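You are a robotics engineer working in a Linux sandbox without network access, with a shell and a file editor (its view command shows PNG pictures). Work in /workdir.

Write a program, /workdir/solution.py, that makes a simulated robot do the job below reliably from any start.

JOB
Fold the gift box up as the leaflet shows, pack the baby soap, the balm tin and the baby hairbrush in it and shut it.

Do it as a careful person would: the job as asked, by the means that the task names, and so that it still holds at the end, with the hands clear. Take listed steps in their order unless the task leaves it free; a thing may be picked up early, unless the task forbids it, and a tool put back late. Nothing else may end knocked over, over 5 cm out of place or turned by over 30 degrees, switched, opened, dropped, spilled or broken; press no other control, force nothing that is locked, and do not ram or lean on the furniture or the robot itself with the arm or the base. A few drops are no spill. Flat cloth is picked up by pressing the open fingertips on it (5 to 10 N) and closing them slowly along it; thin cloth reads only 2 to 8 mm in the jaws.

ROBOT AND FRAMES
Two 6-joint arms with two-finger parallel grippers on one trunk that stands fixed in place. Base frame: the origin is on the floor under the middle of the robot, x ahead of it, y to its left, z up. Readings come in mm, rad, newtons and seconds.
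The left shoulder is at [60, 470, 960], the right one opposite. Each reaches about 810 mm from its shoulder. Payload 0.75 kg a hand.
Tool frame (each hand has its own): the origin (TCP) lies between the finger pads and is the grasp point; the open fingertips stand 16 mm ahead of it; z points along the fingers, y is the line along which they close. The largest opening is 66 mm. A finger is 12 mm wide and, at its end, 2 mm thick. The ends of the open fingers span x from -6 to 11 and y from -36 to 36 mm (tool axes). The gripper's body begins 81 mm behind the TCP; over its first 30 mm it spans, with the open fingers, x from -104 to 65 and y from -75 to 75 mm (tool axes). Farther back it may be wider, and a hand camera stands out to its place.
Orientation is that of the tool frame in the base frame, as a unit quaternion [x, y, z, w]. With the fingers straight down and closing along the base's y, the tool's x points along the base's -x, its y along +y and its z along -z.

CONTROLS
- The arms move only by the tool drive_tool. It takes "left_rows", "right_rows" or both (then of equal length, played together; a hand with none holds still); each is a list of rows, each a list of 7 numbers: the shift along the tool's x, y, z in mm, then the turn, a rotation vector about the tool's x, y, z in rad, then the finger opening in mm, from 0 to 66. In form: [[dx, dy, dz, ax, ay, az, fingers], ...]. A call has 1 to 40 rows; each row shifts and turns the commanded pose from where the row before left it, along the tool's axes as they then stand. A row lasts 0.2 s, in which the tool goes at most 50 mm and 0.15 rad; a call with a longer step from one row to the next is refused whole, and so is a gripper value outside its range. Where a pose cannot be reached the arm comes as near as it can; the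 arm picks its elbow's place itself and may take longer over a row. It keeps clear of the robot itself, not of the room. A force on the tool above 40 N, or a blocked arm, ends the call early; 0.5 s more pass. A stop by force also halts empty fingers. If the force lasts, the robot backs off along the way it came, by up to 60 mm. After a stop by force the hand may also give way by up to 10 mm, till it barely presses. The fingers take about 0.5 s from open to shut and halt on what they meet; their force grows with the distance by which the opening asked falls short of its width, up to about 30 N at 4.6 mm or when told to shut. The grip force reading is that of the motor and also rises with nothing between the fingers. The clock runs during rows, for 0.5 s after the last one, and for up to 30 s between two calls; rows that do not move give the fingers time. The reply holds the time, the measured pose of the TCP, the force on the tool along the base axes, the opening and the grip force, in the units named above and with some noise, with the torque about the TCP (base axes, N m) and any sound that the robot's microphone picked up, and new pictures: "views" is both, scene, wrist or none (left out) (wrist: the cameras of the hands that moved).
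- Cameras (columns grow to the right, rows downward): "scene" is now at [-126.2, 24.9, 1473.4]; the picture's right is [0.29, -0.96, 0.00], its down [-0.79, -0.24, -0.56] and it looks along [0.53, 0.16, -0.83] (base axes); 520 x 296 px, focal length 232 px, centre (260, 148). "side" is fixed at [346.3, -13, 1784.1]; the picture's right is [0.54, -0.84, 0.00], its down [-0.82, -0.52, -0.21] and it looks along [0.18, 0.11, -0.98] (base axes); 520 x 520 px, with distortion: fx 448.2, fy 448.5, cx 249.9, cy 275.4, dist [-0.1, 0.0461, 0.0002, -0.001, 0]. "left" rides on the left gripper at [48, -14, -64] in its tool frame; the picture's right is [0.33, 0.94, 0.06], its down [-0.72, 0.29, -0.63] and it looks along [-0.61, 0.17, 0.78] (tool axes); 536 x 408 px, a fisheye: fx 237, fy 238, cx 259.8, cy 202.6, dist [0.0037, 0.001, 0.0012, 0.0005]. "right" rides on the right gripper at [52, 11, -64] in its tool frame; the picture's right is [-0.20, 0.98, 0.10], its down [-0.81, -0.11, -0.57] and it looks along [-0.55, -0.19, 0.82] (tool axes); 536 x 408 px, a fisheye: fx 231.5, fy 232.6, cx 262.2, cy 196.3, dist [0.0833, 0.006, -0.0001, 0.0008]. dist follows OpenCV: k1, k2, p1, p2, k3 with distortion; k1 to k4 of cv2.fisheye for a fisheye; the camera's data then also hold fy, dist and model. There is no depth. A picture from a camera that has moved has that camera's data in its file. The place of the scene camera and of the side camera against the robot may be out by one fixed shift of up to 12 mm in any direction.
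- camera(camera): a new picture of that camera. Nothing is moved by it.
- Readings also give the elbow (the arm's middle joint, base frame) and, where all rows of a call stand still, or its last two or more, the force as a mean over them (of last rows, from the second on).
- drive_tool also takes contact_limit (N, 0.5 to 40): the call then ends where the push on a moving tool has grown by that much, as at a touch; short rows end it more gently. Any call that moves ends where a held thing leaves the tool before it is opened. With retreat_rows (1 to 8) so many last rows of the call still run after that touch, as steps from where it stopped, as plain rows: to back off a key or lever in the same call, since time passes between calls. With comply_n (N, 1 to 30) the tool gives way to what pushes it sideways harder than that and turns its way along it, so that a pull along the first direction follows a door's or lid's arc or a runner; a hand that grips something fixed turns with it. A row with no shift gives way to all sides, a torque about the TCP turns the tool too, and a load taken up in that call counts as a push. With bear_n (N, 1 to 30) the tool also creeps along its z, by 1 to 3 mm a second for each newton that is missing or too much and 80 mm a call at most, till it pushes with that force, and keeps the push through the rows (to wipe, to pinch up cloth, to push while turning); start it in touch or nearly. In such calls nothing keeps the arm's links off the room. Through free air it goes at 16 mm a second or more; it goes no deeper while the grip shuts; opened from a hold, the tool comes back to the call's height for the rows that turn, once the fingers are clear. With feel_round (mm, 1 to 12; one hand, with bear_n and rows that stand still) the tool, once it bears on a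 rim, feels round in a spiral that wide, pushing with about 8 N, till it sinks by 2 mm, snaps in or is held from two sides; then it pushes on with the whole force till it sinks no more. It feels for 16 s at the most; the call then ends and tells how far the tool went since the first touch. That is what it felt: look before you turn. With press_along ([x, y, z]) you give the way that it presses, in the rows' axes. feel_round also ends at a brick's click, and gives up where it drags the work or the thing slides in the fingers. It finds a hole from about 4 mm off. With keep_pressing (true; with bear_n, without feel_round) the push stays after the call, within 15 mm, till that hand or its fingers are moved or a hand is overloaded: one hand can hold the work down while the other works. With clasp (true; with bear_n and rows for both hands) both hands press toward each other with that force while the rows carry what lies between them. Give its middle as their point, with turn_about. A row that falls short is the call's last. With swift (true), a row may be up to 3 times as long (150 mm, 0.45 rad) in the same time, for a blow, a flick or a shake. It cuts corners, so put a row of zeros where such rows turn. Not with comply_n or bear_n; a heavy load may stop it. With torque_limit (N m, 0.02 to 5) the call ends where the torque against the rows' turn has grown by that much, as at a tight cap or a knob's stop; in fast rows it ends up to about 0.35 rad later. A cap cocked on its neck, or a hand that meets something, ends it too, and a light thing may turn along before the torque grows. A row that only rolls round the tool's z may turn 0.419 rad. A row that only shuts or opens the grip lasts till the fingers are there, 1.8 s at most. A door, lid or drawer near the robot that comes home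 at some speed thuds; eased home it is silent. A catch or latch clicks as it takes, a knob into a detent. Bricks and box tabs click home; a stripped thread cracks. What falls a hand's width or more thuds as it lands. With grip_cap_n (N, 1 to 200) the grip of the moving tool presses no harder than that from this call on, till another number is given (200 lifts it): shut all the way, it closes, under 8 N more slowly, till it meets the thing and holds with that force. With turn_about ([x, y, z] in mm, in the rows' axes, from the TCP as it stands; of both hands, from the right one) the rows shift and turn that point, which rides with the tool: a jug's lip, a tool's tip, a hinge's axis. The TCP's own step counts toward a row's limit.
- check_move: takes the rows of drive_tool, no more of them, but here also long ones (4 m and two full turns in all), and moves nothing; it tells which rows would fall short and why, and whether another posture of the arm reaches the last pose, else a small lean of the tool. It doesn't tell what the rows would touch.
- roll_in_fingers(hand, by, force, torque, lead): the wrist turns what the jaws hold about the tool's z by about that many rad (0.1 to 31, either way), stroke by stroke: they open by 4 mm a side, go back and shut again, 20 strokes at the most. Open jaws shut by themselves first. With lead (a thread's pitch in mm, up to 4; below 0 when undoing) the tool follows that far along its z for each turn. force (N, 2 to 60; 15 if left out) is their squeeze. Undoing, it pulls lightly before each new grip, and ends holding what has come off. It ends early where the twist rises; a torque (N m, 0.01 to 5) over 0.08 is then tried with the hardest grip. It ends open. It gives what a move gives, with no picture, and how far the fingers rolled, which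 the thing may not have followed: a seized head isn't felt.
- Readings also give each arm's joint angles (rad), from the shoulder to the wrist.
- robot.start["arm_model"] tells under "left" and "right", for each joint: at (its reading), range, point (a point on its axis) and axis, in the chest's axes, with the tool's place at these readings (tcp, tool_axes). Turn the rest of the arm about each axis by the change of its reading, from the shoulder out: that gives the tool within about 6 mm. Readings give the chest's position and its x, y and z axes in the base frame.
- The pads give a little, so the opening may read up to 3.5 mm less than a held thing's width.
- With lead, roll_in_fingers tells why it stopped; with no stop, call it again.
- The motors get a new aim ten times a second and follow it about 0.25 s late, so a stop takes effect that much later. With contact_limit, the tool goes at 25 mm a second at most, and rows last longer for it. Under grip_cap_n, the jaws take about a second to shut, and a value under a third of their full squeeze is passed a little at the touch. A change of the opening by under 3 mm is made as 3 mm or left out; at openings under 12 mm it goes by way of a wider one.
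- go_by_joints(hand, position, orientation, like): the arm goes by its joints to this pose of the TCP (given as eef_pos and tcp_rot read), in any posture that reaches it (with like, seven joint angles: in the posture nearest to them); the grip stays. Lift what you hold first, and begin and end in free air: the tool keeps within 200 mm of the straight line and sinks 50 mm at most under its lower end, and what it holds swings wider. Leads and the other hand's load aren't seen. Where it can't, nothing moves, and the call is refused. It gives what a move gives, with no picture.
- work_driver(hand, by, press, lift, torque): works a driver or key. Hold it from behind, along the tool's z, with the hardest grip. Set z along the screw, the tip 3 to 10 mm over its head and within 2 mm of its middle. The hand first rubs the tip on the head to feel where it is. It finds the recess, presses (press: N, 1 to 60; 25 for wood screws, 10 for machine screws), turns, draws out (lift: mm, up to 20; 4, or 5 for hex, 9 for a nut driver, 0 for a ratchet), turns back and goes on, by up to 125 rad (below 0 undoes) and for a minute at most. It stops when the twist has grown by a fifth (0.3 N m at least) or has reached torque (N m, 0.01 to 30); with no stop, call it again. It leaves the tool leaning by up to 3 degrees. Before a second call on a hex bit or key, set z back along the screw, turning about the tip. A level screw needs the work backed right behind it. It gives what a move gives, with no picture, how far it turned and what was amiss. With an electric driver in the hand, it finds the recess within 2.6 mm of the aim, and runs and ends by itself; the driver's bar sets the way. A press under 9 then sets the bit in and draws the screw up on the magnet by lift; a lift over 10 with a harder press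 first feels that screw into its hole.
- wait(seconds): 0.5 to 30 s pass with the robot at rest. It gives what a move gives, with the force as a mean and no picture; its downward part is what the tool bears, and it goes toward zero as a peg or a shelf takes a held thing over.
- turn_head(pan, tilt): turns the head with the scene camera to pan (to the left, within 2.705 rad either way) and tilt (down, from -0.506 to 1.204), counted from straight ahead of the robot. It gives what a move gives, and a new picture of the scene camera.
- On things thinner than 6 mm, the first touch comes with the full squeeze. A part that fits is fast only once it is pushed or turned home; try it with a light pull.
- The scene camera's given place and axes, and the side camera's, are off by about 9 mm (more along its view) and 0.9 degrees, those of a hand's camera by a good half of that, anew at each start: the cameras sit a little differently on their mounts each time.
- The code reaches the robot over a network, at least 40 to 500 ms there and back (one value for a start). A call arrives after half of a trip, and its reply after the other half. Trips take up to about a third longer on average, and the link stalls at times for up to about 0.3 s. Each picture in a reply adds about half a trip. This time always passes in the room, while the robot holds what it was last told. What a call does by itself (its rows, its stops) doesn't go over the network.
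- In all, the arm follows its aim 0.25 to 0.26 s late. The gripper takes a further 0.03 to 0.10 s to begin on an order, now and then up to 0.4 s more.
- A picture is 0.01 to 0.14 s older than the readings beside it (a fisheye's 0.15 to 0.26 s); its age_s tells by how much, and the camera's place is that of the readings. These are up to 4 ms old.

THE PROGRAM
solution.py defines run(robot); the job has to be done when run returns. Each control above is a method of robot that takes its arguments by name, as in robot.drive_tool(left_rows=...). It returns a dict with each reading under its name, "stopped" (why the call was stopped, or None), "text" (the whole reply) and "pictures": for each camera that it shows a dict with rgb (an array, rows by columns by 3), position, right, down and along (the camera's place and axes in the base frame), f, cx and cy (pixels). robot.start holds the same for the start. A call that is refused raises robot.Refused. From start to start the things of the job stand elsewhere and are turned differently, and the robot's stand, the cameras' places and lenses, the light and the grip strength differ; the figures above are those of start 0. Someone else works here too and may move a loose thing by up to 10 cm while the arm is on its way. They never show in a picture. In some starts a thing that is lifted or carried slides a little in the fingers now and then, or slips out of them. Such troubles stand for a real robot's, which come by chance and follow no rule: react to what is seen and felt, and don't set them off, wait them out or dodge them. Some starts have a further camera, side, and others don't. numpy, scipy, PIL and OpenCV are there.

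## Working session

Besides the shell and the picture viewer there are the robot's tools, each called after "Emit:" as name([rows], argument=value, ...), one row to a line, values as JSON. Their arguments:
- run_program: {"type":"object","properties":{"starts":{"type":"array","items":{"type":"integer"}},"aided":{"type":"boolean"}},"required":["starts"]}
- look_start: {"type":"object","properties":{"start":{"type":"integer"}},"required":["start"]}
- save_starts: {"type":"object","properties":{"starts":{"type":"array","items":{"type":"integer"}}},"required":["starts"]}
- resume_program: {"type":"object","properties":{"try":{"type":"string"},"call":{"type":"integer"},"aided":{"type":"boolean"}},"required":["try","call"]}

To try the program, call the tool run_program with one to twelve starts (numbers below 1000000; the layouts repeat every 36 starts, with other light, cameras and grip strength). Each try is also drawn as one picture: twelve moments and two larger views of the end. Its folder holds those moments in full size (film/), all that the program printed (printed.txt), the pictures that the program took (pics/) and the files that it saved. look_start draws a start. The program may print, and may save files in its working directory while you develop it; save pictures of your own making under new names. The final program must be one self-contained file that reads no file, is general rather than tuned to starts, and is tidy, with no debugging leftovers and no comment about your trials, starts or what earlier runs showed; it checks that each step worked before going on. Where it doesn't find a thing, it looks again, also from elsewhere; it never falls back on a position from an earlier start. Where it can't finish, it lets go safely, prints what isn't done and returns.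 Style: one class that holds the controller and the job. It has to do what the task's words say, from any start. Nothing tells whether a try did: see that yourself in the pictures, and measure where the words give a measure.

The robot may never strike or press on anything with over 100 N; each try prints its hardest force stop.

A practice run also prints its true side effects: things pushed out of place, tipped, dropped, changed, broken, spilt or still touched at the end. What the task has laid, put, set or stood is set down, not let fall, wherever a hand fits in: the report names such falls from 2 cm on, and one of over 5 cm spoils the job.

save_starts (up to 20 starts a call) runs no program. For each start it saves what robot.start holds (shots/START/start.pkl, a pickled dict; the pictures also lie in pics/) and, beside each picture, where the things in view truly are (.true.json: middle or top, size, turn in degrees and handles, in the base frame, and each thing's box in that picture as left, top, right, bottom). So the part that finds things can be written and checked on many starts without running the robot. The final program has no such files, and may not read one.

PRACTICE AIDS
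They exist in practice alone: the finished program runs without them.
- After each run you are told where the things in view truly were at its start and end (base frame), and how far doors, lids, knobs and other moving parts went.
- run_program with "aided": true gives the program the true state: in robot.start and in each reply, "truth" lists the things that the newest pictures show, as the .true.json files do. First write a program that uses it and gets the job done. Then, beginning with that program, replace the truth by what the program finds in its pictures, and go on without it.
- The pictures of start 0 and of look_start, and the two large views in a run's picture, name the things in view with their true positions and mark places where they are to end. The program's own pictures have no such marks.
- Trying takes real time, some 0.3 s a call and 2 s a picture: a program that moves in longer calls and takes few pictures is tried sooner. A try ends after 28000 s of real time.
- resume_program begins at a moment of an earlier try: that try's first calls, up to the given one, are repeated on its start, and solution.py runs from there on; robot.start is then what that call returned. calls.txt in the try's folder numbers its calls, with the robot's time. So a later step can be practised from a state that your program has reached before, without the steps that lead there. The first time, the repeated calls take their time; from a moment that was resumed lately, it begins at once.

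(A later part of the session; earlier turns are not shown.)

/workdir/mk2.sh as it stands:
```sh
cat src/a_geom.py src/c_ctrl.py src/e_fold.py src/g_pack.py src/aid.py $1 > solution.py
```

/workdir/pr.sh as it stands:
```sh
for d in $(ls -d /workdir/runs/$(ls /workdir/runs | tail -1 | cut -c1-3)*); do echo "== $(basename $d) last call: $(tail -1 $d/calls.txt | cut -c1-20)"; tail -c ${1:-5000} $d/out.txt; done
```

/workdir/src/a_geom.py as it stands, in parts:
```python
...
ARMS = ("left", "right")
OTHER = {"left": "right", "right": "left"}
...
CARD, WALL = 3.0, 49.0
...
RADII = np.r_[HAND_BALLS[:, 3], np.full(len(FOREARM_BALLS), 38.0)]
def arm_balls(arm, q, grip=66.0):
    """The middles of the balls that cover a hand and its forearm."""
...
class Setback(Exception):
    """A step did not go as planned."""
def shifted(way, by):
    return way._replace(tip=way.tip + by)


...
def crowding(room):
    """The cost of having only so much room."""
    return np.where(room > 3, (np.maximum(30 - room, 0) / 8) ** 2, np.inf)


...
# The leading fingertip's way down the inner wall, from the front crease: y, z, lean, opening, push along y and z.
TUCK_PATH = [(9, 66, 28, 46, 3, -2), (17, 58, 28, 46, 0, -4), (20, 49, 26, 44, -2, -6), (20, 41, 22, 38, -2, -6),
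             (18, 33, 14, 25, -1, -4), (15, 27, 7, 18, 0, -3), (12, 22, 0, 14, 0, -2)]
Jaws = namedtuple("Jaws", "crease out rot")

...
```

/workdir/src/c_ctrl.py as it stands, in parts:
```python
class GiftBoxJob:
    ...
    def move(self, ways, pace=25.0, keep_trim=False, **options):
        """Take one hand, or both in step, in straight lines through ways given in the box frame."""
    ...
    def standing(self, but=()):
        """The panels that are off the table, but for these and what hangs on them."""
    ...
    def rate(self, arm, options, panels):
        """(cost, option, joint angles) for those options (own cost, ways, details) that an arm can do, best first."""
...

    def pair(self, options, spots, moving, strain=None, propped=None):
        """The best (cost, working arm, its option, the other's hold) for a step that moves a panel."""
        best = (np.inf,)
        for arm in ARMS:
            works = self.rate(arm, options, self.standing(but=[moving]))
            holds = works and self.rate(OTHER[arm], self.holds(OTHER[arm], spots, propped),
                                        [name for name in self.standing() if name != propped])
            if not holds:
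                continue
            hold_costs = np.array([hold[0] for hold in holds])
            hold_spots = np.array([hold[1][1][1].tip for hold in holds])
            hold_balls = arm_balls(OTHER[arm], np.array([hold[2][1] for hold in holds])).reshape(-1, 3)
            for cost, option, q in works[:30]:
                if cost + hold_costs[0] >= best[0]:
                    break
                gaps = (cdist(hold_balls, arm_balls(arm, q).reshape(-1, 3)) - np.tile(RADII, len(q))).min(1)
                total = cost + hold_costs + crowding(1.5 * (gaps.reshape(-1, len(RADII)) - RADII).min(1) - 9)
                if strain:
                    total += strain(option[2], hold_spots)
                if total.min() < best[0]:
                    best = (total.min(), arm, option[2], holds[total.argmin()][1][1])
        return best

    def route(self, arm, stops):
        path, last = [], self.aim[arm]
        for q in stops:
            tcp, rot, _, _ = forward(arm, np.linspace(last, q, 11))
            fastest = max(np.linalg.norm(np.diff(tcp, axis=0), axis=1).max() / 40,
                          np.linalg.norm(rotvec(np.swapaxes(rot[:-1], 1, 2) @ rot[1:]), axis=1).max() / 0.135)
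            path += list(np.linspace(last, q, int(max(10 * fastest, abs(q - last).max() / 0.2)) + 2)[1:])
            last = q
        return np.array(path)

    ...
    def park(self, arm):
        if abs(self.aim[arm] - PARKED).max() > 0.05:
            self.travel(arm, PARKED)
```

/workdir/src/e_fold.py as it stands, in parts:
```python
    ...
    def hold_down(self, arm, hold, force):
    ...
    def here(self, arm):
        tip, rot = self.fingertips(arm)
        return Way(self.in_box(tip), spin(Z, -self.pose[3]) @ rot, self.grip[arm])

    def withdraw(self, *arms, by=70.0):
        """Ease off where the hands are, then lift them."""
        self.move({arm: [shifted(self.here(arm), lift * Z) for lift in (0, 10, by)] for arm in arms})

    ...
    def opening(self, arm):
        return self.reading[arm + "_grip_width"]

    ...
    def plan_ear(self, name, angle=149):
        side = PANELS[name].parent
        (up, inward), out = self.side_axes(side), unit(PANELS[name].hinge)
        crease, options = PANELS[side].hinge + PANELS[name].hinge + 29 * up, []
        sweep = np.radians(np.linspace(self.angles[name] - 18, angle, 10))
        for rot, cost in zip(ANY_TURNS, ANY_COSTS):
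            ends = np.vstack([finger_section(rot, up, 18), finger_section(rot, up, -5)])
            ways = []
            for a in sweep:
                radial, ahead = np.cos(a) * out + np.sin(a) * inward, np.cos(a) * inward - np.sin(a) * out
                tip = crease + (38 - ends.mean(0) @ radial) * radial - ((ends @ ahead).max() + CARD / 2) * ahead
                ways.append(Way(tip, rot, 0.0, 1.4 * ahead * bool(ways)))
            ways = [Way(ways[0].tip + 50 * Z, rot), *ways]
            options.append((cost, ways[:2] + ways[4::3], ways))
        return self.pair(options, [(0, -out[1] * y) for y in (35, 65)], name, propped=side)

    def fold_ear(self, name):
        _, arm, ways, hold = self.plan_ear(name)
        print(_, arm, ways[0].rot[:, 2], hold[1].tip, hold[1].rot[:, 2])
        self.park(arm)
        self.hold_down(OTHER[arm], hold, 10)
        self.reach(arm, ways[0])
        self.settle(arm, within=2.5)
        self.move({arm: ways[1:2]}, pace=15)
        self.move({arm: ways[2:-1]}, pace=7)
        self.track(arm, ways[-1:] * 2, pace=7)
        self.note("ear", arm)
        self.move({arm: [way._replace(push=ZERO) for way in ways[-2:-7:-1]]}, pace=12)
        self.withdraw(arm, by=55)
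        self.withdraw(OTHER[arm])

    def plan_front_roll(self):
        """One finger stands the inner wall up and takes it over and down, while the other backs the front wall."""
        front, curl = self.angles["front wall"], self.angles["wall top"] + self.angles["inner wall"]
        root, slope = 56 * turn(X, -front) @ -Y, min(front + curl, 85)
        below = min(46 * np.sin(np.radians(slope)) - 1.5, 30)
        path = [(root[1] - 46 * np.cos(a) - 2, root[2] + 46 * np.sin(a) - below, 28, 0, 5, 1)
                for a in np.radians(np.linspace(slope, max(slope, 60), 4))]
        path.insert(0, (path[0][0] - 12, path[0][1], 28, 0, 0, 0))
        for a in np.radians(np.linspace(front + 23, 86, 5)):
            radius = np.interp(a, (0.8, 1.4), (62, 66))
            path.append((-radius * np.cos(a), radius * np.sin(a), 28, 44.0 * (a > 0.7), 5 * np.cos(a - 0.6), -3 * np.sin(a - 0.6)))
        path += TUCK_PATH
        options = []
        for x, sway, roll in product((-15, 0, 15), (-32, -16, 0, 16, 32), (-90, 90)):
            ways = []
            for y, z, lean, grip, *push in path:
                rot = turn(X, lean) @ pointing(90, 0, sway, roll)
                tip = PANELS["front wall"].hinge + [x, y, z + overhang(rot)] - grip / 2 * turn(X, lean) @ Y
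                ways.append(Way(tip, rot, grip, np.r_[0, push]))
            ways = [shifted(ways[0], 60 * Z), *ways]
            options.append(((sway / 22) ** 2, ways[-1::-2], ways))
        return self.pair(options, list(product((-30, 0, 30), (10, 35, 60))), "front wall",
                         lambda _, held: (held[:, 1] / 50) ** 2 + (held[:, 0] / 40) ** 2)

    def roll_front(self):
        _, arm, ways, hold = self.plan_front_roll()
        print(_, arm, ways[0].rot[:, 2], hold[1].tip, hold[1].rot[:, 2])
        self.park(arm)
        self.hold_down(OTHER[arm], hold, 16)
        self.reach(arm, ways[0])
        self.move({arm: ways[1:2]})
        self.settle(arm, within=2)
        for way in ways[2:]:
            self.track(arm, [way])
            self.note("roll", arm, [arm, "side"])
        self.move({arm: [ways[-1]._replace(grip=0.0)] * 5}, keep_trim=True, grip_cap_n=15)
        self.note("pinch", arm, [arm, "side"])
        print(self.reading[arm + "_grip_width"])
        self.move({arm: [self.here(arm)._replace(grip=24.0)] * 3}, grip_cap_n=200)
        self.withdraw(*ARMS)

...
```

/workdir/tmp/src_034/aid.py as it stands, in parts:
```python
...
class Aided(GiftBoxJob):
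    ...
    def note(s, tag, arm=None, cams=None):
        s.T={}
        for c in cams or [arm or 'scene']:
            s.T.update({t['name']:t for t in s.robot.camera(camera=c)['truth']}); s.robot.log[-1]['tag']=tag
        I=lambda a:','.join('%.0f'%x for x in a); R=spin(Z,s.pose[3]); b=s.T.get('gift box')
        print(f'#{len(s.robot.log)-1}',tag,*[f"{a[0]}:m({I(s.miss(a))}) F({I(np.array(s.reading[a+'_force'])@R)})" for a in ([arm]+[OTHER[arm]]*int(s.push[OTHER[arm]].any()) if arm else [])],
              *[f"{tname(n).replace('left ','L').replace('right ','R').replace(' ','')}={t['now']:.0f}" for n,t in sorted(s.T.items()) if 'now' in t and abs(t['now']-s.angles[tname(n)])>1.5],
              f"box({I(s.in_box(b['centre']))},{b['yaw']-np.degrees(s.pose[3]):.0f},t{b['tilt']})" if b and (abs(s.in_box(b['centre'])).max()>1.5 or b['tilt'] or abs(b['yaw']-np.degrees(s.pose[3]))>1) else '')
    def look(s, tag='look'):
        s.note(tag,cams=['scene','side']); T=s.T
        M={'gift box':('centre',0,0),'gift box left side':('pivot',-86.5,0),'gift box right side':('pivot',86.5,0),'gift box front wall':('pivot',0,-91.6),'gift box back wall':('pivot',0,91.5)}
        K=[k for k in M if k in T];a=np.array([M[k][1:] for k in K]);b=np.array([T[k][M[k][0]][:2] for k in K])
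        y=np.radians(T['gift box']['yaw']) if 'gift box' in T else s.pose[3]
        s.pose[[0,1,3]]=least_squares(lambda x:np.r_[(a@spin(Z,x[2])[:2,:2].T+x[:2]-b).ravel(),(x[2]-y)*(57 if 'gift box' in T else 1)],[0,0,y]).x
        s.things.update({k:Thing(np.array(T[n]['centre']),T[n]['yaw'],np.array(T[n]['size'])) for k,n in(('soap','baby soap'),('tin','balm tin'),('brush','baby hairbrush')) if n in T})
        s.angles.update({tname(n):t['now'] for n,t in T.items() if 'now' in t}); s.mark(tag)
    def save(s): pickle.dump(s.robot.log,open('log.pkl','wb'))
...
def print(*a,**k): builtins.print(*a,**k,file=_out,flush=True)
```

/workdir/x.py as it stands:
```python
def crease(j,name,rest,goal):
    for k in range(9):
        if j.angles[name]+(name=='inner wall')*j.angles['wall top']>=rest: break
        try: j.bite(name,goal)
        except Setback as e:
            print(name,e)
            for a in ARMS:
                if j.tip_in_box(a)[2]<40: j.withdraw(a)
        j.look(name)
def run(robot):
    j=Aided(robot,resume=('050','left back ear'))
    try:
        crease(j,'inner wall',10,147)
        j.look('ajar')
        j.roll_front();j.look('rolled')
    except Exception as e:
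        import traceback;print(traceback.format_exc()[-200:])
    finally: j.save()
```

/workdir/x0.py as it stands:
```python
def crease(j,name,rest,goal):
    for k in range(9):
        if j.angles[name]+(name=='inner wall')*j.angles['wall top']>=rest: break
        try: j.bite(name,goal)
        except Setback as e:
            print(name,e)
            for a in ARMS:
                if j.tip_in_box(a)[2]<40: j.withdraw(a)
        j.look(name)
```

Emit:
resume_program(try="050_start32", call=315, aided=true)

```text
start 32: the program ran to its end; ended at 770 s after 68 calls; force stops 1, the hardest at 43 N; side effects: gift box is still touched; gift box front is still touched; gift box inner is still touched; picture: runs/064_start32/film.png
truly, at the start (base frame, mm): gift box middle [457.0, 95.0, 740.0], turned 14.0 degrees; baby soap middle [346.0, -157.0, 750.0], turned 79.0 degrees; gift box inside top [457.0, 97.0, 741.0], turned 14.0 degrees; balm tin middle [319.0, -75.0, 748.0], turned 162.0 degrees; baby hairbrush middle [639.0, -236.0, 748.0], turned 158.0 degrees; gift box left side middle [349.0, 68.0, 740.0], turned to 0.0 degrees (shut 90.0, open 0.0); gift box left back ear middle [322.0, 181.0, 740.0], turned to 0.0 degrees (shut 90.0, open 0.0); gift box left front ear middle [378.0, -46.0, 740.0], turned to -0.0 degrees (shut 90.0, open 0.0); gift box inner wall middle [498.0, -72.0, 740.0], turned to 0.0 degrees (shut 90.0, open 0.0); gift box back wall middle [429.0, 208.0, 740.0], turned to -0.0 degrees (shut 90.0, open 0.0); gift box front wall middle [485.0, -18.0, 740.0], turned to -0.0 degrees (shut 90.0, open 0.0); gift box wall top middle [492.0, -45.0, 740.0], turned to -0.0 degrees (shut 90.0, open 0.0); gift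 box right side middle [565.0, 122.0, 740.0], turned to 0.0 degrees (shut 90.0, open 0.0); gift box left lid wing middle [304.0, 294.0, 740.0], turned to 0.0 degrees (shut 90.0, open 0.0); gift box lid middle [402.0, 315.0, 740.0], turned to 0.0 degrees (shut 90.0, open 0.0); gift box right back ear middle [537.0, 234.0, 740.0], turned to 0.0 degrees (shut 90.0, open 0.0)
truly, at the end (base frame, mm): gift box middle [402.0, 40.0, 740.0], turned 6.0 degrees; baby soap middle [379.0, -303.0, 750.0], turned 14.0 degrees; gift box inside top [402.0, 42.0, 741.0], turned 6.0 degrees; balm tin middle [487.0, -310.0, 748.0], turned 103.0 degrees; baby hairbrush middle [639.0, -236.0, 748.0], turned 158.0 degrees; gift box wall top middle [412.0, -48.0, 792.0], turned to 11.6 degrees (shut 90.0, open 0.0); gift box inner wall middle [409.0, -24.0, 793.0], turned to 82.4 degrees (shut 90.0, open 0.0); gift box front wall middle [412.0, -50.0, 764.0], turned to 91.7 degrees (shut 90.0, open 0.0); gift box left front ear middle [349.0, -50.0, 769.0], turned to 98.4 degrees (shut 90.0, open 0.0); gift box right front ear middle [473.0, -36.0, 769.0], turned to 98.9 degrees (shut 90.0, open 0.0); gift box back wall middle [390.0, 156.0, 740.0], turned to 0.0 degrees (shut 90.0, open 0.0); gift box right back ear middle [456.0, 137.0, 768.0], turned to 86.3 degrees (shut 90.0, open 0.0); gift box left back ear middle [329.0, 126.0, 768.0], turned to 79.9 degrees (shut 90.0, open 0.0); gift box right side middle [492.0, 50.0, 764.0], turned to 80.4 degrees (shut 90.0, open 0.0); gift box left side middle [312.0, 31.0, 764.0], turned to 79.9 degrees (shut 90.0, open 0.0); gift box lid middle [378.0, 266.0, 740.0], turned to -0.0 degrees (shut 90.0, open 0.0)
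truly, parts that move: gift box left side turns from 90 (shut) to 0 (open) degrees: 0 at the start, 0 to 79.9 on the way, 79.9 at the end; gift box left back ear turns from 90 (shut) to 0 (open) degrees: 0 at the start, 0 to 80 on the way, 79.9 at the end; gift box left front ear turns from 90 (shut) to 0 (open) degrees: -0 at the start, -0 to 107.4 on the way, 98.4 at the end; gift box inner wall turns from 90 (shut) to 0 (open) degrees: 0 at the start, 0 to 82.4 on the way, 82.4 at the end; gift box back wall turns from 90 (shut) to 0 (open) degrees: -0 at the start, -0 to -0 on the way, 0 at the end; gift box front wall turns from 90 (shut) to 0 (open) degrees: -0 at the start, -0.1 to 93.5 on the way, 91.7 at the end; gift box wall top turns from 90 (shut) to 0 (open) degrees: -0 at the start, -0 to 14.3 on the way, 11.6 at the end; gift box right side turns from 90 (shut) to 0 (open) degrees: 0 at the start, 0 to 80.4 on the way, 80.4 at the end
```

```bash
cd /workdir && sh pr.sh 9000 | sed '/roll/s/ l:m[^ ]* F[^ ]*//' | sed 3,10d
```

```text
== 064_start32 last call: 383 769.7 s drive_to
#13 t35 w56 h-13.5 g11 r:m(-1,1,-3) F(-4,-7,28) innerwall=36 walltop=10 box(1,-3,0,0,t0)
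#43 roll r:m(3,-2,-1) F(2,-4,-2) frontwall=14 innerwall=73 walltop=11 box(3,1,0,1,t0)
#46 roll r:m(-1,3,1) F(4,-1,0) frontwall=31 innerwall=79 walltop=10 box(3,1,0,1,t0)
#49 roll r:m(-2,-1,-1) F(-0,-3,-2) frontwall=44 innerwall=74 walltop=9 box(3,1,0,1,t0)
#52 roll r:m(-2,0,-3) F(-2,-5,2) frontwall=59 innerwall=78 Rfrontear=78 walltop=9 box(3,1,0,1,t0)
#55 roll r:m(-3,2,-2) F(-3,-3,2) frontwall=74 innerwall=72 Lfrontear=84 Rfrontear=84 walltop=9 box(3,1,0,1,t0)
#58 roll r:m(-2,2,3) F(-5,-3,10) frontwall=82 innerwall=75 Lfrontear=89 Rfrontear=94 walltop=9 box(3,1,0,1,t0)
#61 roll r:m(-3,9,7) F(-5,2,16) frontwall=91 innerwall=77 Lfrontear=103 Lside=77 Rfrontear=109 Rside=76 walltop=8 box(3,1,0,1,t0)
#64 roll r:m(-3,11,12) F(-9,1,20) frontwall=93 innerwall=80 Lfrontear=107 Lside=79 Rfrontear=113 Rside=78 walltop=9 box(3,1,0,1,t0)
#67 roll r:m(-3,12,18) F(-14,-4,32) frontwall=93 innerwall=82 Lfrontear=107 Lside=80 Rfrontear=114 Rside=80 walltop=10 box(3,1,0,1,t0)
eading["stopped"])
<run_path>.Setback: stopped in row 3 (right hand): the force on the tool passed its limit at 43 N (the readings are from after the stop); the commanded pose is now the measured one
```

```bash
cd /workdir && cat x0.py - > x.py <<'E'
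def run(robot):
    j=Aided(robot,resume=('063','ajar'))
    try:
        j.roll_front();j.look('rolled')
    except Exception as e:
        import traceback;print(traceback.format_exc()[-200:])
    finally: j.save()
E
sh mk2.sh x.py
```

```text
(no output)
```

Emit:
resume_program(try="063_start32", call=341, aided=true)

```text
start 32: the program ran to its end; ended at 803 s after 61 calls; force stops 0; side effects: gift box front is still touched; gift box inner is still touched; picture: runs/065_start32/film.png
truly, at the start (base frame, mm): gift box middle [457.0, 95.0, 740.0], turned 14.0 degrees; baby soap middle [346.0, -157.0, 750.0], turned 79.0 degrees; gift box inside top [457.0, 97.0, 741.0], turned 14.0 degrees; balm tin middle [319.0, -75.0, 748.0], turned 162.0 degrees; baby hairbrush middle [639.0, -236.0, 748.0], turned 158.0 degrees; gift box left side middle [349.0, 68.0, 740.0], turned to 0.0 degrees (shut 90.0, open 0.0); gift box left back ear middle [322.0, 181.0, 740.0], turned to 0.0 degrees (shut 90.0, open 0.0); gift box left front ear middle [378.0, -46.0, 740.0], turned to -0.0 degrees (shut 90.0, open 0.0); gift box inner wall middle [498.0, -72.0, 740.0], turned to 0.0 degrees (shut 90.0, open 0.0); gift box back wall middle [429.0, 208.0, 740.0], turned to -0.0 degrees (shut 90.0, open 0.0); gift box front wall middle [485.0, -18.0, 740.0], turned to -0.0 degrees (shut 90.0, open 0.0); gift box wall top middle [492.0, -45.0, 740.0], turned to -0.0 degrees (shut 90.0, open 0.0); gift box right side middle [565.0, 122.0, 740.0], turned to 0.0 degrees (shut 90.0, open 0.0); gift box left lid wing middle [304.0, 294.0, 740.0], turned to 0.0 degrees (shut 90.0, open 0.0); gift box lid middle [402.0, 315.0, 740.0], turned to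 0.0 degrees (shut 90.0, open 0.0); gift box right back ear middle [537.0, 234.0, 740.0], turned to 0.0 degrees (shut 90.0, open 0.0)
truly, at the end (base frame, mm): gift box middle [421.0, 30.0, 793.0], turned 4.0 degrees; baby soap middle [379.0, -303.0, 750.0], turned 14.0 degrees; gift box inside top [421.0, 32.0, 795.0], turned 4.0 degrees; balm tin middle [487.0, -310.0, 748.0], turned 103.0 degrees; baby hairbrush middle [639.0, -236.0, 748.0], turned 158.0 degrees; gift box wall top middle [427.0, -52.0, 862.0], turned to 35.5 degrees (shut 90.0, open 0.0); gift box inner wall middle [425.0, -36.0, 844.0], turned to 103.1 degrees (shut 90.0, open 0.0); gift box front wall middle [427.0, -57.0, 835.0], turned to 86.2 degrees (shut 90.0, open 0.0); gift box right front ear middle [485.0, -48.0, 835.0], turned to 89.2 degrees (shut 90.0, open 0.0); gift box left front ear middle [368.0, -56.0, 835.0], turned to 89.2 degrees (shut 90.0, open 0.0); gift box right back ear middle [474.0, 126.0, 802.0], turned to 87.4 degrees (shut 90.0, open 0.0); gift box left back ear middle [354.0, 120.0, 801.0], turned to 82.2 degrees (shut 90.0, open 0.0); gift box back wall middle [413.0, 144.0, 772.0], turned to 1.5 degrees (shut 90.0, open 0.0); gift box right side middle [508.0, 40.0, 818.0], turned to 87.6 degrees (shut 90.0, open 0.0); gift box left side middle [333.0, 28.0, 818.0], turned to 87.7 degrees (shut 90.0, open 0.0); gift box lid middle [405.0, 253.0, 757.0], turned to 1.6 degrees (shut 90.0, open 0.0)
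truly, parts that move: gift box left side turns from 90 (shut) to 0 (open) degrees: 0 at the start, 0 to 94.1 on the way, 87.7 at the end; gift box left back ear turns from 90 (shut) to 0 (open) degrees: 0 at the start, -39.2 to 147.9 on the way, 82.2 at the end; gift box left front ear turns from 90 (shut) to 0 (open) degrees: -0 at the start, -39 to 148.7 on the way, 89.2 at the end; gift box inner wall turns from 90 (shut) to 0 (open) degrees: 0 at the start, 0 to 125.7 on the way, 103.1 at the end; gift box back wall turns from 90 (shut) to 0 (open) degrees: -0 at the start, -0 to 1.5 on the way, 1.5 at the end; gift box front wall turns from 90 (shut) to 0 (open) degrees: -0 at the start, -0.1 to 90.6 on the way, 86.2 at the end; gift box wall top turns from 90 (shut) to 0 (open) degrees: -0 at the start, -0 to 54.9 on the way, 35.5 at the end; gift box right side turns from 90 (shut) to 0 (open) degrees: 0 at the start, 0 to 87.6 on the way, 87.6 at the end
```

```bash
cd /workdir && sh pr.sh 9000 | sed '/roll/s/ l:m[^ ]* F[^ ]*//' | sed 2,10d
```

```text
== 065_start32 last call: 402 802.2 s camera
#33 roll r:m(-1,-1,-3) F(-2,-4,3) frontwall=65 innerwall=69 Lfrontear=83 Rfrontear=85 walltop=8 box(3,1,0,1,t0)
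#36 roll r:m(-2,2,-1) F(-3,-4,3) frontwall=82 innerwall=60 Lfrontear=88 Rfrontear=88 walltop=7 box(3,1,0,1,t0)
#39 roll r:m(-2,-0,-0) F(-5,-2,6) frontwall=84 innerwall=77 Lfrontear=88 Rfrontear=89 walltop=10 box(3,1,0,1,t0)
#42 roll r:m(-2,-1,-1) F(-5,0,7) frontwall=88 innerwall=103 Lfrontear=89 Rfrontear=89 walltop=12 box(3,1,0,1,t0)
#45 roll r:m(-1,1,-0) F(-6,-0,8) frontwall=90 innerwall=117 Lfrontear=90 Lside=84 Rfrontear=90 walltop=12 box(3,1,0,1,t0)
#48 roll r:m(2,5,6) F(-3,1,7) frontwall=90 innerwall=119 Lfrontear=90 Lside=84 Rfrontear=90 walltop=12 box(3,1,0,1,t0)
#51 roll r:m(2,6,9) F(-4,-2,14) frontwall=90 innerwall=122 Lfrontear=90 Lside=85 Rfrontear=90 Rside=85 walltop=17 box(3,1,0,1,t0)
#54 roll r:m(2,5,10) F(-5,-2,17) frontwall=90 innerwall=125 Lfrontear=90 Lside=87 Rfrontear=90 Rside=87 walltop=30 box(3,1,0,1,t0)
#57 pinch r:m(2,2,6) F(-5,-2,20) l:m(2,2,1) F(1,-1,13) frontwall=91 innerwall=122 Lfrontear=90 Lside=88 Rfrontear=90 Rside=88 walltop=55 box(3,1,0,1,t0)
11.1
#61 rolled frontwall=86 innerwall=103 Lside=88 lid=2 Rfrontear=89 Rside=88 walltop=36 box(5,-6,53,1,t11)
```

```bash
cd /workdir
python3 - <<'E'
p='src/a_geom.py';s=open(p).read()
a=s.index("TUCK_PATH =");b=s.index('Jaws = namedtuple')
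s=s[:a]+'''TUCK_PATH = [(9, 66, 28, 46, 3, -2), (20, 59, 28, 48, 2, -4), (26, 50, 26, 50, 2, -6), (27, 40, 22, 46, 0, -6),
             (24, 31, 14, 31, -1, -5), (18, 24, 7, 21, 0, -4), (12, 19, 0, 14, 0, -4)]
'''+s[b:]
open(p,'w').write(s)
p='src/e_fold.py';s=open(p).read()
a=s.index("        self.move({arm: [ways[-1]._replace(grip=0.0)] * 5}");b=s.index('        self.withdraw(*ARMS)')
s=s[:a]+'''        for press in (5, 15, 25):
            self.move({arm: [self.here(arm)._replace(grip=0.0, push=-press * Z)] * 4}, grip_cap_n=200)
            self.note("pinch %.1f z%.0f" % (self.opening(arm), self.here(arm).tip[2]), arm, [arm, "side"])
        self.move({arm: [self.here(arm)._replace(grip=66.0)] * 4})
'''+s[b:]
open(p,'w').write(s)
E
sh mk2.sh x.py
```

```text
(no output)
```

Emit:
resume_program(try="063_start32", call=341, aided=true)

```text
start 32: the program ran to its end; ended at 810 s after 67 calls; force stops 0; side effects: none; picture: runs/066_start32/film.png
truly, at the start (base frame, mm): gift box middle [457.0, 95.0, 740.0], turned 14.0 degrees; baby soap middle [346.0, -157.0, 750.0], turned 79.0 degrees; gift box inside top [457.0, 97.0, 741.0], turned 14.0 degrees; balm tin middle [319.0, -75.0, 748.0], turned 162.0 degrees; baby hairbrush middle [639.0, -236.0, 748.0], turned 158.0 degrees; gift box left side middle [349.0, 68.0, 740.0], turned to 0.0 degrees (shut 90.0, open 0.0); gift box left back ear middle [322.0, 181.0, 740.0], turned to 0.0 degrees (shut 90.0, open 0.0); gift box left front ear middle [378.0, -46.0, 740.0], turned to -0.0 degrees (shut 90.0, open 0.0); gift box inner wall middle [498.0, -72.0, 740.0], turned to 0.0 degrees (shut 90.0, open 0.0); gift box back wall middle [429.0, 208.0, 740.0], turned to -0.0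 degrees (shut 90.0, open 0.0); gift box front wall middle [485.0, -18.0, 740.0], turned to -0.0 degrees (shut 90.0, open 0.0); gift box wall top middle [492.0, -45.0, 740.0], turned to -0.0 degrees (shut 90.0, open 0.0); gift box right side middle [565.0, 122.0, 740.0], turned to 0.0 degrees (shut 90.0, open 0.0); gift box left lid wing middle [304.0, 294.0, 740.0], turned to 0.0 degrees (shut 90.0, open 0.0); gift box lid middle [402.0, 315.0, 740.0], turned to 0.0 degrees (shut 90.0, open 0.0); gift box right back ear middle [537.0, 234.0, 740.0], turned to 0.0 degrees (shut 90.0, open 0.0)
truly, at the end (base frame, mm): gift box middle [420.0, 37.0, 740.0], turned 4.0 degrees; baby soap middle [379.0, -303.0, 750.0], turned 14.0 degrees; gift box inside top [420.0, 39.0, 741.0], turned 4.0 degrees; balm tin middle [487.0, -310.0, 748.0], turned 103.0 degrees; baby hairbrush middle [639.0, -236.0, 748.0], turned 158.0 degrees; gift box inner wall middle [426.0, -63.0, 795.0], turned to 71.7 degrees (shut 90.0, open 0.0); gift box wall top middle [428.0, -85.0, 782.0], turned to 33.1 degrees (shut 90.0, open 0.0); gift box front wall middle [427.0, -70.0, 759.0], turned to 52.0 degrees (shut 90.0, open 0.0); gift box left front ear middle [368.0, -57.0, 765.0], turned to 85.7 degrees (shut 90.0, open 0.0); gift box right front ear middle [484.0, -50.0, 765.0], turned to 85.7 degrees (shut 90.0, open 0.0); gift box right back ear middle [474.0, 130.0, 765.0], turned to 87.3 degrees (shut 90.0, open 0.0); gift box left back ear middle [354.0, 125.0, 765.0], turned to 82.1 degrees (shut 90.0, open 0.0); gift box right side middle [507.0, 43.0, 764.0], turned to 87.9 degrees (shut 90.0, open 0.0); gift box back wall middle [412.0, 153.0, 740.0], turned to -0.0 degrees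 (shut 90.0, open 0.0); gift box left side middle [333.0, 31.0, 764.0], turned to 87.9 degrees (shut 90.0, open 0.0); gift box lid middle [405.0, 264.0, 740.0], turned to 0.0 degrees (shut 90.0, open 0.0)
truly, parts that move: gift box left side turns from 90 (shut) to 0 (open) degrees: 0 at the start, 0 to 87.9 on the way, 87.9 at the end; gift box left back ear turns from 90 (shut) to 0 (open) degrees: 0 at the start, 0 to 82.2 on the way, 82.1 at the end; gift box left front ear turns from 90 (shut) to 0 (open) degrees: -0 at the start, -0 to 92.1 on the way, 85.7 at the end; gift box inner wall turns from 90 (shut) to 0 (open) degrees: 0 at the start, 0 to 123.6 on the way, 71.7 at the end; gift box back wall turns from 90 (shut) to 0 (open) degrees: -0 at the start, -0 to 0.7 on the way, -0 at the end; gift box front wall turns from 90 (shut) to 0 (open) degrees: -0 at the start, -0 to 90.9 on the way, 52 at the end; gift box wall top turns from 90 (shut) to 0 (open) degrees: -0 at the start, -0 to 59.7 on the way, 33.1 at the end; gift box right side turns from 90 (shut) to 0 (open) degrees: 0 at the start, 0 to 87.9 on the way, 87.9 at the end
```

```bash
cd /workdir && sh pr.sh 9000 | sed '/roll/s/ l:m[^ ]* F[^ ]*//' | sed 2,11d
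```

```text
== 066_start32 last call: 408 810.1 s camera
#36 roll r:m(-2,0,-2) F(-2,-3,3) frontwall=80 innerwall=62 Lfrontear=87 Rfrontear=88 walltop=7 box(3,1,0,1,t0)
#39 roll r:m(-2,3,1) F(-4,-3,5) frontwall=90 innerwall=70 Lfrontear=91 Rfrontear=90 walltop=8 box(3,1,0,1,t0)
#42 roll r:m(-1,-1,0) F(-4,-4,8) frontwall=91 innerwall=90 Lfrontear=92 Rfrontear=94 walltop=14 box(3,1,0,1,t0)
#45 roll r:m(2,2,4) F(-5,-4,13) frontwall=91 innerwall=104 Lfrontear=91 Rfrontear=92 walltop=13 box(3,1,0,1,t0)
#48 roll r:m(3,5,6) F(-1,3,10) frontwall=90 innerwall=113 Lfrontear=90 Lside=83 Rfrontear=90 walltop=15 box(3,1,0,1,t0)
#51 roll r:m(3,6,7) F(2,6,12) frontwall=90 innerwall=119 Lfrontear=90 Lside=85 Rfrontear=90 walltop=22 box(3,0,0,1,t0)
#54 roll r:m(3,4,6) F(2,5,14) frontwall=90 innerwall=123 Lfrontear=90 Lside=87 Rfrontear=90 Rside=87 walltop=44 box(3,0,0,1,t0)
#57 pinch 8.1 z19 r:m(-1,-5,-6) F(-4,-6,-6) l:m(1,1,1) F(-1,2,19) frontwall=91 innerwall=121 Lfrontear=90 Lside=88 Rfrontear=90 Rside=88 walltop=58 box(3,0,1,1,t1)
#60 pinch 8.1 z17 r:m(0,1,-2) F(2,3,6) l:m(2,1,1) F(-1,-1,14) frontwall=90 innerwall=120 Lfrontear=90 Lside=88 Rfrontear=90 Rside=88 walltop=59 box(3,0,0,1,t0)
#63 pinch 8.1 z16 r:m(-0,-0,-1) F(4,4,21) l:m(2,1,-0) F(1,-0,14) frontwall=90 innerwall=120 Lfrontear=90 Lside=88 Rfrontear=90 Rside=88 walltop=60 box(3,0,0,1,t0)
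#67 rolled frontwall=52 innerwall=72 Lfrontear=86 Lside=88 Rfrontear=86 Rside=88 walltop=33 box(4,1,0,1,t0)
```

```bash
cd /workdir && export OMP_NUM_THREADS=1
python3 - <<'E'
p='src/c_ctrl.py';s=open(p).read()
a=s.index("    def pair(self");b=s.index('    def route(self')
s=s[:a]+'''    def pairs(self, options, moving, helps, propped=None, strain=None, count=1):
        """The best (cost, working arm, its option, the other's ways) for a step that needs both hands."""
        found = []
        for arm in ARMS:
            works = self.rate(arm, options, self.standing(but=[moving]))
            holds = works and self.rate(OTHER[arm], helps(OTHER[arm]), [name for name in self.standing() if name != propped])
            if not holds:
                continue
            hold_costs = np.array([hold[0] for hold in holds])
            hold_balls = arm_balls(OTHER[arm], np.array([hold[2][1] for hold in holds])).reshape(-1, 3)
            for cost, option, q in works[:30]:
                if len(found) == count and cost + hold_costs[0] >= found[-1][0]:
                    break
                gaps = (cdist(hold_balls, arm_balls(arm, q).reshape(-1, 3)) - np.tile(RADII, len(q))).min(1)
                total = cost + hold_costs + crowding(1.5 * (gaps.reshape(-1, len(RADII)) - RADII).min(1) - 9)
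                if np.isfinite(total.min()):
                    found = sorted(found + [(total.min(), arm, option, holds[total.argmin()][1][1])], key=lambda f: f[0])[:count]
        if not found:
            raise Setback("out of reach")
        return found

'''+s[b:]
s=s.replace(", propped=None, strain=None, count=1",", propped=None, count=1")
open(p,'w').write(s)
p='src/e_fold.py';s=open(p).read()
s=s.replace("return self.pair(options, [(0, -out[1] * y) for y in (35, 65)], name, propped=side)","return self.pairs(options, name, lambda arm: self.holds(arm, [(0, -out[1] * y) for y in (30, 55)], side), side)[0]")
s=s.replace("_, arm, ways, hold = self.plan_ear(name)","_, arm, (_, _, ways), hold = self.plan_ear(name)")
s=s.replace("_, arm, ways, hold = self.plan_front_roll()","cost, arm, (_, _, (ways, press)), hold = self.plan_front_roll()")
s=s.replace("product((-15, 0, 15), (-32, -16, 0, 16, 32), (-90, 90))","product((-60, -35, 35, 60), (-32, -16, 0, 16, 32), (-90, 90))")
a=s.index("            options.append(((sway / 22) ** 2, ways[-1::-2], ways))");b=s.index('    def roll_front')
s=s[:a]+'''            options.append(((sway / 22) ** 2 + (x / 50) ** 2, ways[-1:], ways))

        def presses(arm):
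            return [(cost, [shifted(way, WALL * Z) for way in ways], None)
                    for cost, ways, _ in self.holds(arm, [(-68, -86.5), (68, -86.5)]) if abs(ways[0].rot[1, 0]) > 0.6]

        options = [(cost, option[2][-1::-2], (option[2], press))
                   for cost, _, option, press in self.pairs(options, "front wall", presses, count=12)]
        return self.pairs(options, "front wall", lambda arm: self.holds(arm, list(product((-25, 0, 25), (10, 35, 55)))))[0]

'''+s[b:]
a=s.index("        for press in (5, 15, 25):");b=s.index('        self.move({arm: [self.here(arm)._replace(grip=66.0)] * 4})')
s=s[:a]+'''        self.move({arm: [ways[-1]._replace(grip=0.0)] * 4}, grip_cap_n=9)
        self.note("pinch %.1f" % self.opening(arm), arm, [arm, "side"])
        self.withdraw(OTHER[arm], by=90)
        down = self.hold_down(OTHER[arm], press, 10)
        for force in (10, 20, 28):
            self.move({OTHER[arm]: [down._replace(push=-force * Z)]})
            self.note("press %.1f" % self.opening(arm), arm, [arm, "side"])
'''+s[b:]
s=s.replace("""        print(_, arm, ways[0].rot[:, 2], hold[1].tip, hold[1].rot[:, 2])
        self.park(arm)
        self.hold_down(OTHER[arm], hold, 16)""","""        print(cost, arm, ways[0].tip, ways[0].rot[:, 2], hold[1].tip, hold[1].rot[:, 2], press[1].tip, press[1].rot.T[::2].ravel())
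        self.park(arm)
        self.hold_down(OTHER[arm], hold, 16)""")
open(p,'w').write(s)
E
sh mk2.sh x.py
```

```text
(no output)
```

Emit:
resume_program(try="063_start32", call=341, aided=true)

```text
start 32: the program ran to its end; ended at 725 s after 0 calls; force stops 0; side effects: none; picture: runs/067_start32/film.png
truly, at the start (base frame, mm): gift box middle [457.0, 95.0, 740.0], turned 14.0 degrees; baby soap middle [346.0, -157.0, 750.0], turned 79.0 degrees; gift box inside top [457.0, 97.0, 741.0], turned 14.0 degrees; balm tin middle [319.0, -75.0, 748.0], turned 162.0 degrees; baby hairbrush middle [639.0, -236.0, 748.0], turned 158.0 degrees; gift box left side middle [349.0, 68.0, 740.0], turned to 0.0 degrees (shut 90.0, open 0.0); gift box left back ear middle [322.0, 181.0, 740.0], turned to 0.0 degrees (shut 90.0, open 0.0); gift box left front ear middle [378.0, -46.0, 740.0], turned to -0.0 degrees (shut 90.0, open 0.0); gift box inner wall middle [498.0, -72.0, 740.0], turned to 0.0 degrees (shut 90.0, open 0.0); gift box back wall middle [429.0, 208.0, 740.0], turned to -0.0 degrees (shut 90.0, open 0.0); gift box front wall middle [485.0, -18.0, 740.0], turned to -0.0 degrees (shut 90.0, open 0.0); gift box wall top middle [492.0, -45.0, 740.0], turned to -0.0 degrees (shut 90.0, open 0.0); gift box right side middle [565.0, 122.0, 740.0], turned to 0.0 degrees (shut 90.0, open 0.0); gift box left lid wing middle [304.0, 294.0, 740.0], turned to 0.0 degrees (shut 90.0, open 0.0); gift box lid middle [402.0, 315.0, 740.0], turned to 0.0 degrees (shut 90.0, open 0.0); gift box right back ear middle [537.0, 234.0, 740.0], turned to 0.0 degrees (shut 90.0, open 0.0)
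truly, at the end (base frame, mm): gift box middle [416.0, 36.0, 740.0], turned 3.0 degrees; baby soap middle [379.0, -303.0, 750.0], turned 14.0 degrees; gift box inside top [416.0, 37.0, 741.0], turned 3.0 degrees; balm tin middle [487.0, -310.0, 748.0], turned 103.0 degrees; baby hairbrush middle [639.0, -236.0, 748.0], turned 158.0 degrees; gift box inner wall middle [425.0, -135.0, 746.0], turned to 15.3 degrees (shut 90.0, open 0.0); gift box wall top middle [423.0, -108.0, 740.0], turned to 0.3 degrees (shut 90.0, open 0.0); gift box front wall middle [422.0, -81.0, 740.0], turned to -0.0 degrees (shut 90.0, open 0.0); gift box right front ear middle [481.0, -53.0, 767.0], turned to 83.6 degrees (shut 90.0, open 0.0); gift box left front ear middle [358.0, -66.0, 768.0], turned to 68.9 degrees (shut 90.0, open 0.0); gift box right side middle [505.0, 40.0, 764.0], turned to 83.6 degrees (shut 90.0, open 0.0); gift box left side middle [326.0, 31.0, 764.0], turned to 80.7 degrees (shut 90.0, open 0.0); gift box right back ear middle [473.0, 128.0, 767.0], turned to 87.4 degrees (shut 90.0, open 0.0); gift box left back ear middle [348.0, 124.0, 768.0], turned to 82.2 degrees (shut 90.0, open 0.0); gift box back wall middle [410.0, 152.0, 740.0], turned to 0.0 degrees (shut 90.0, open 0.0); gift box lid flap middle [399.0, 369.0, 740.0], turned to 0.0 degrees (shut 90.0, open 0.0)
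truly, parts that move: gift box left side turns from 90 (shut) to 0 (open) degrees: 0 at the start, 0 to 80.7 on the way, 80.7 at the end; gift box left back ear turns from 90 (shut) to 0 (open) degrees: 0 at the start, 0 to 82.2 on the way, 82.2 at the end; gift box left front ear turns from 90 (shut) to 0 (open) degrees: -0 at the start, -0 to 68.9 on the way, 68.9 at the end; gift box inner wall turns from 90 (shut) to 0 (open) degrees: 0 at the start, 0 to 15.3 on the way, 15.3 at the end; gift box back wall turns from 90 (shut) to 0 (open) degrees: -0 at the start, -0 to -0 on the way, 0 at the end; gift box front wall turns from 90 (shut) to 0 (open) degrees: -0 at the start, -0 to -0 on the way, -0 at the end; gift box wall top turns from 90 (shut) to 0 (open) degrees: -0 at the start, -0 to 0.3 on the way, 0.3 at the end; gift box right side turns from 90 (shut) to 0 (open) degrees: 0 at the start, 0 to 83.6 on the way, 83.6 at the end
```

```bash
cd /workdir && sh pr.sh 9000 | sed '/roll/s/ l:m[^ ]* F[^ ]*//' | sed 3,6d
```

```text
== 067_start32 last call: 341 724.2 s camera
12)]
```

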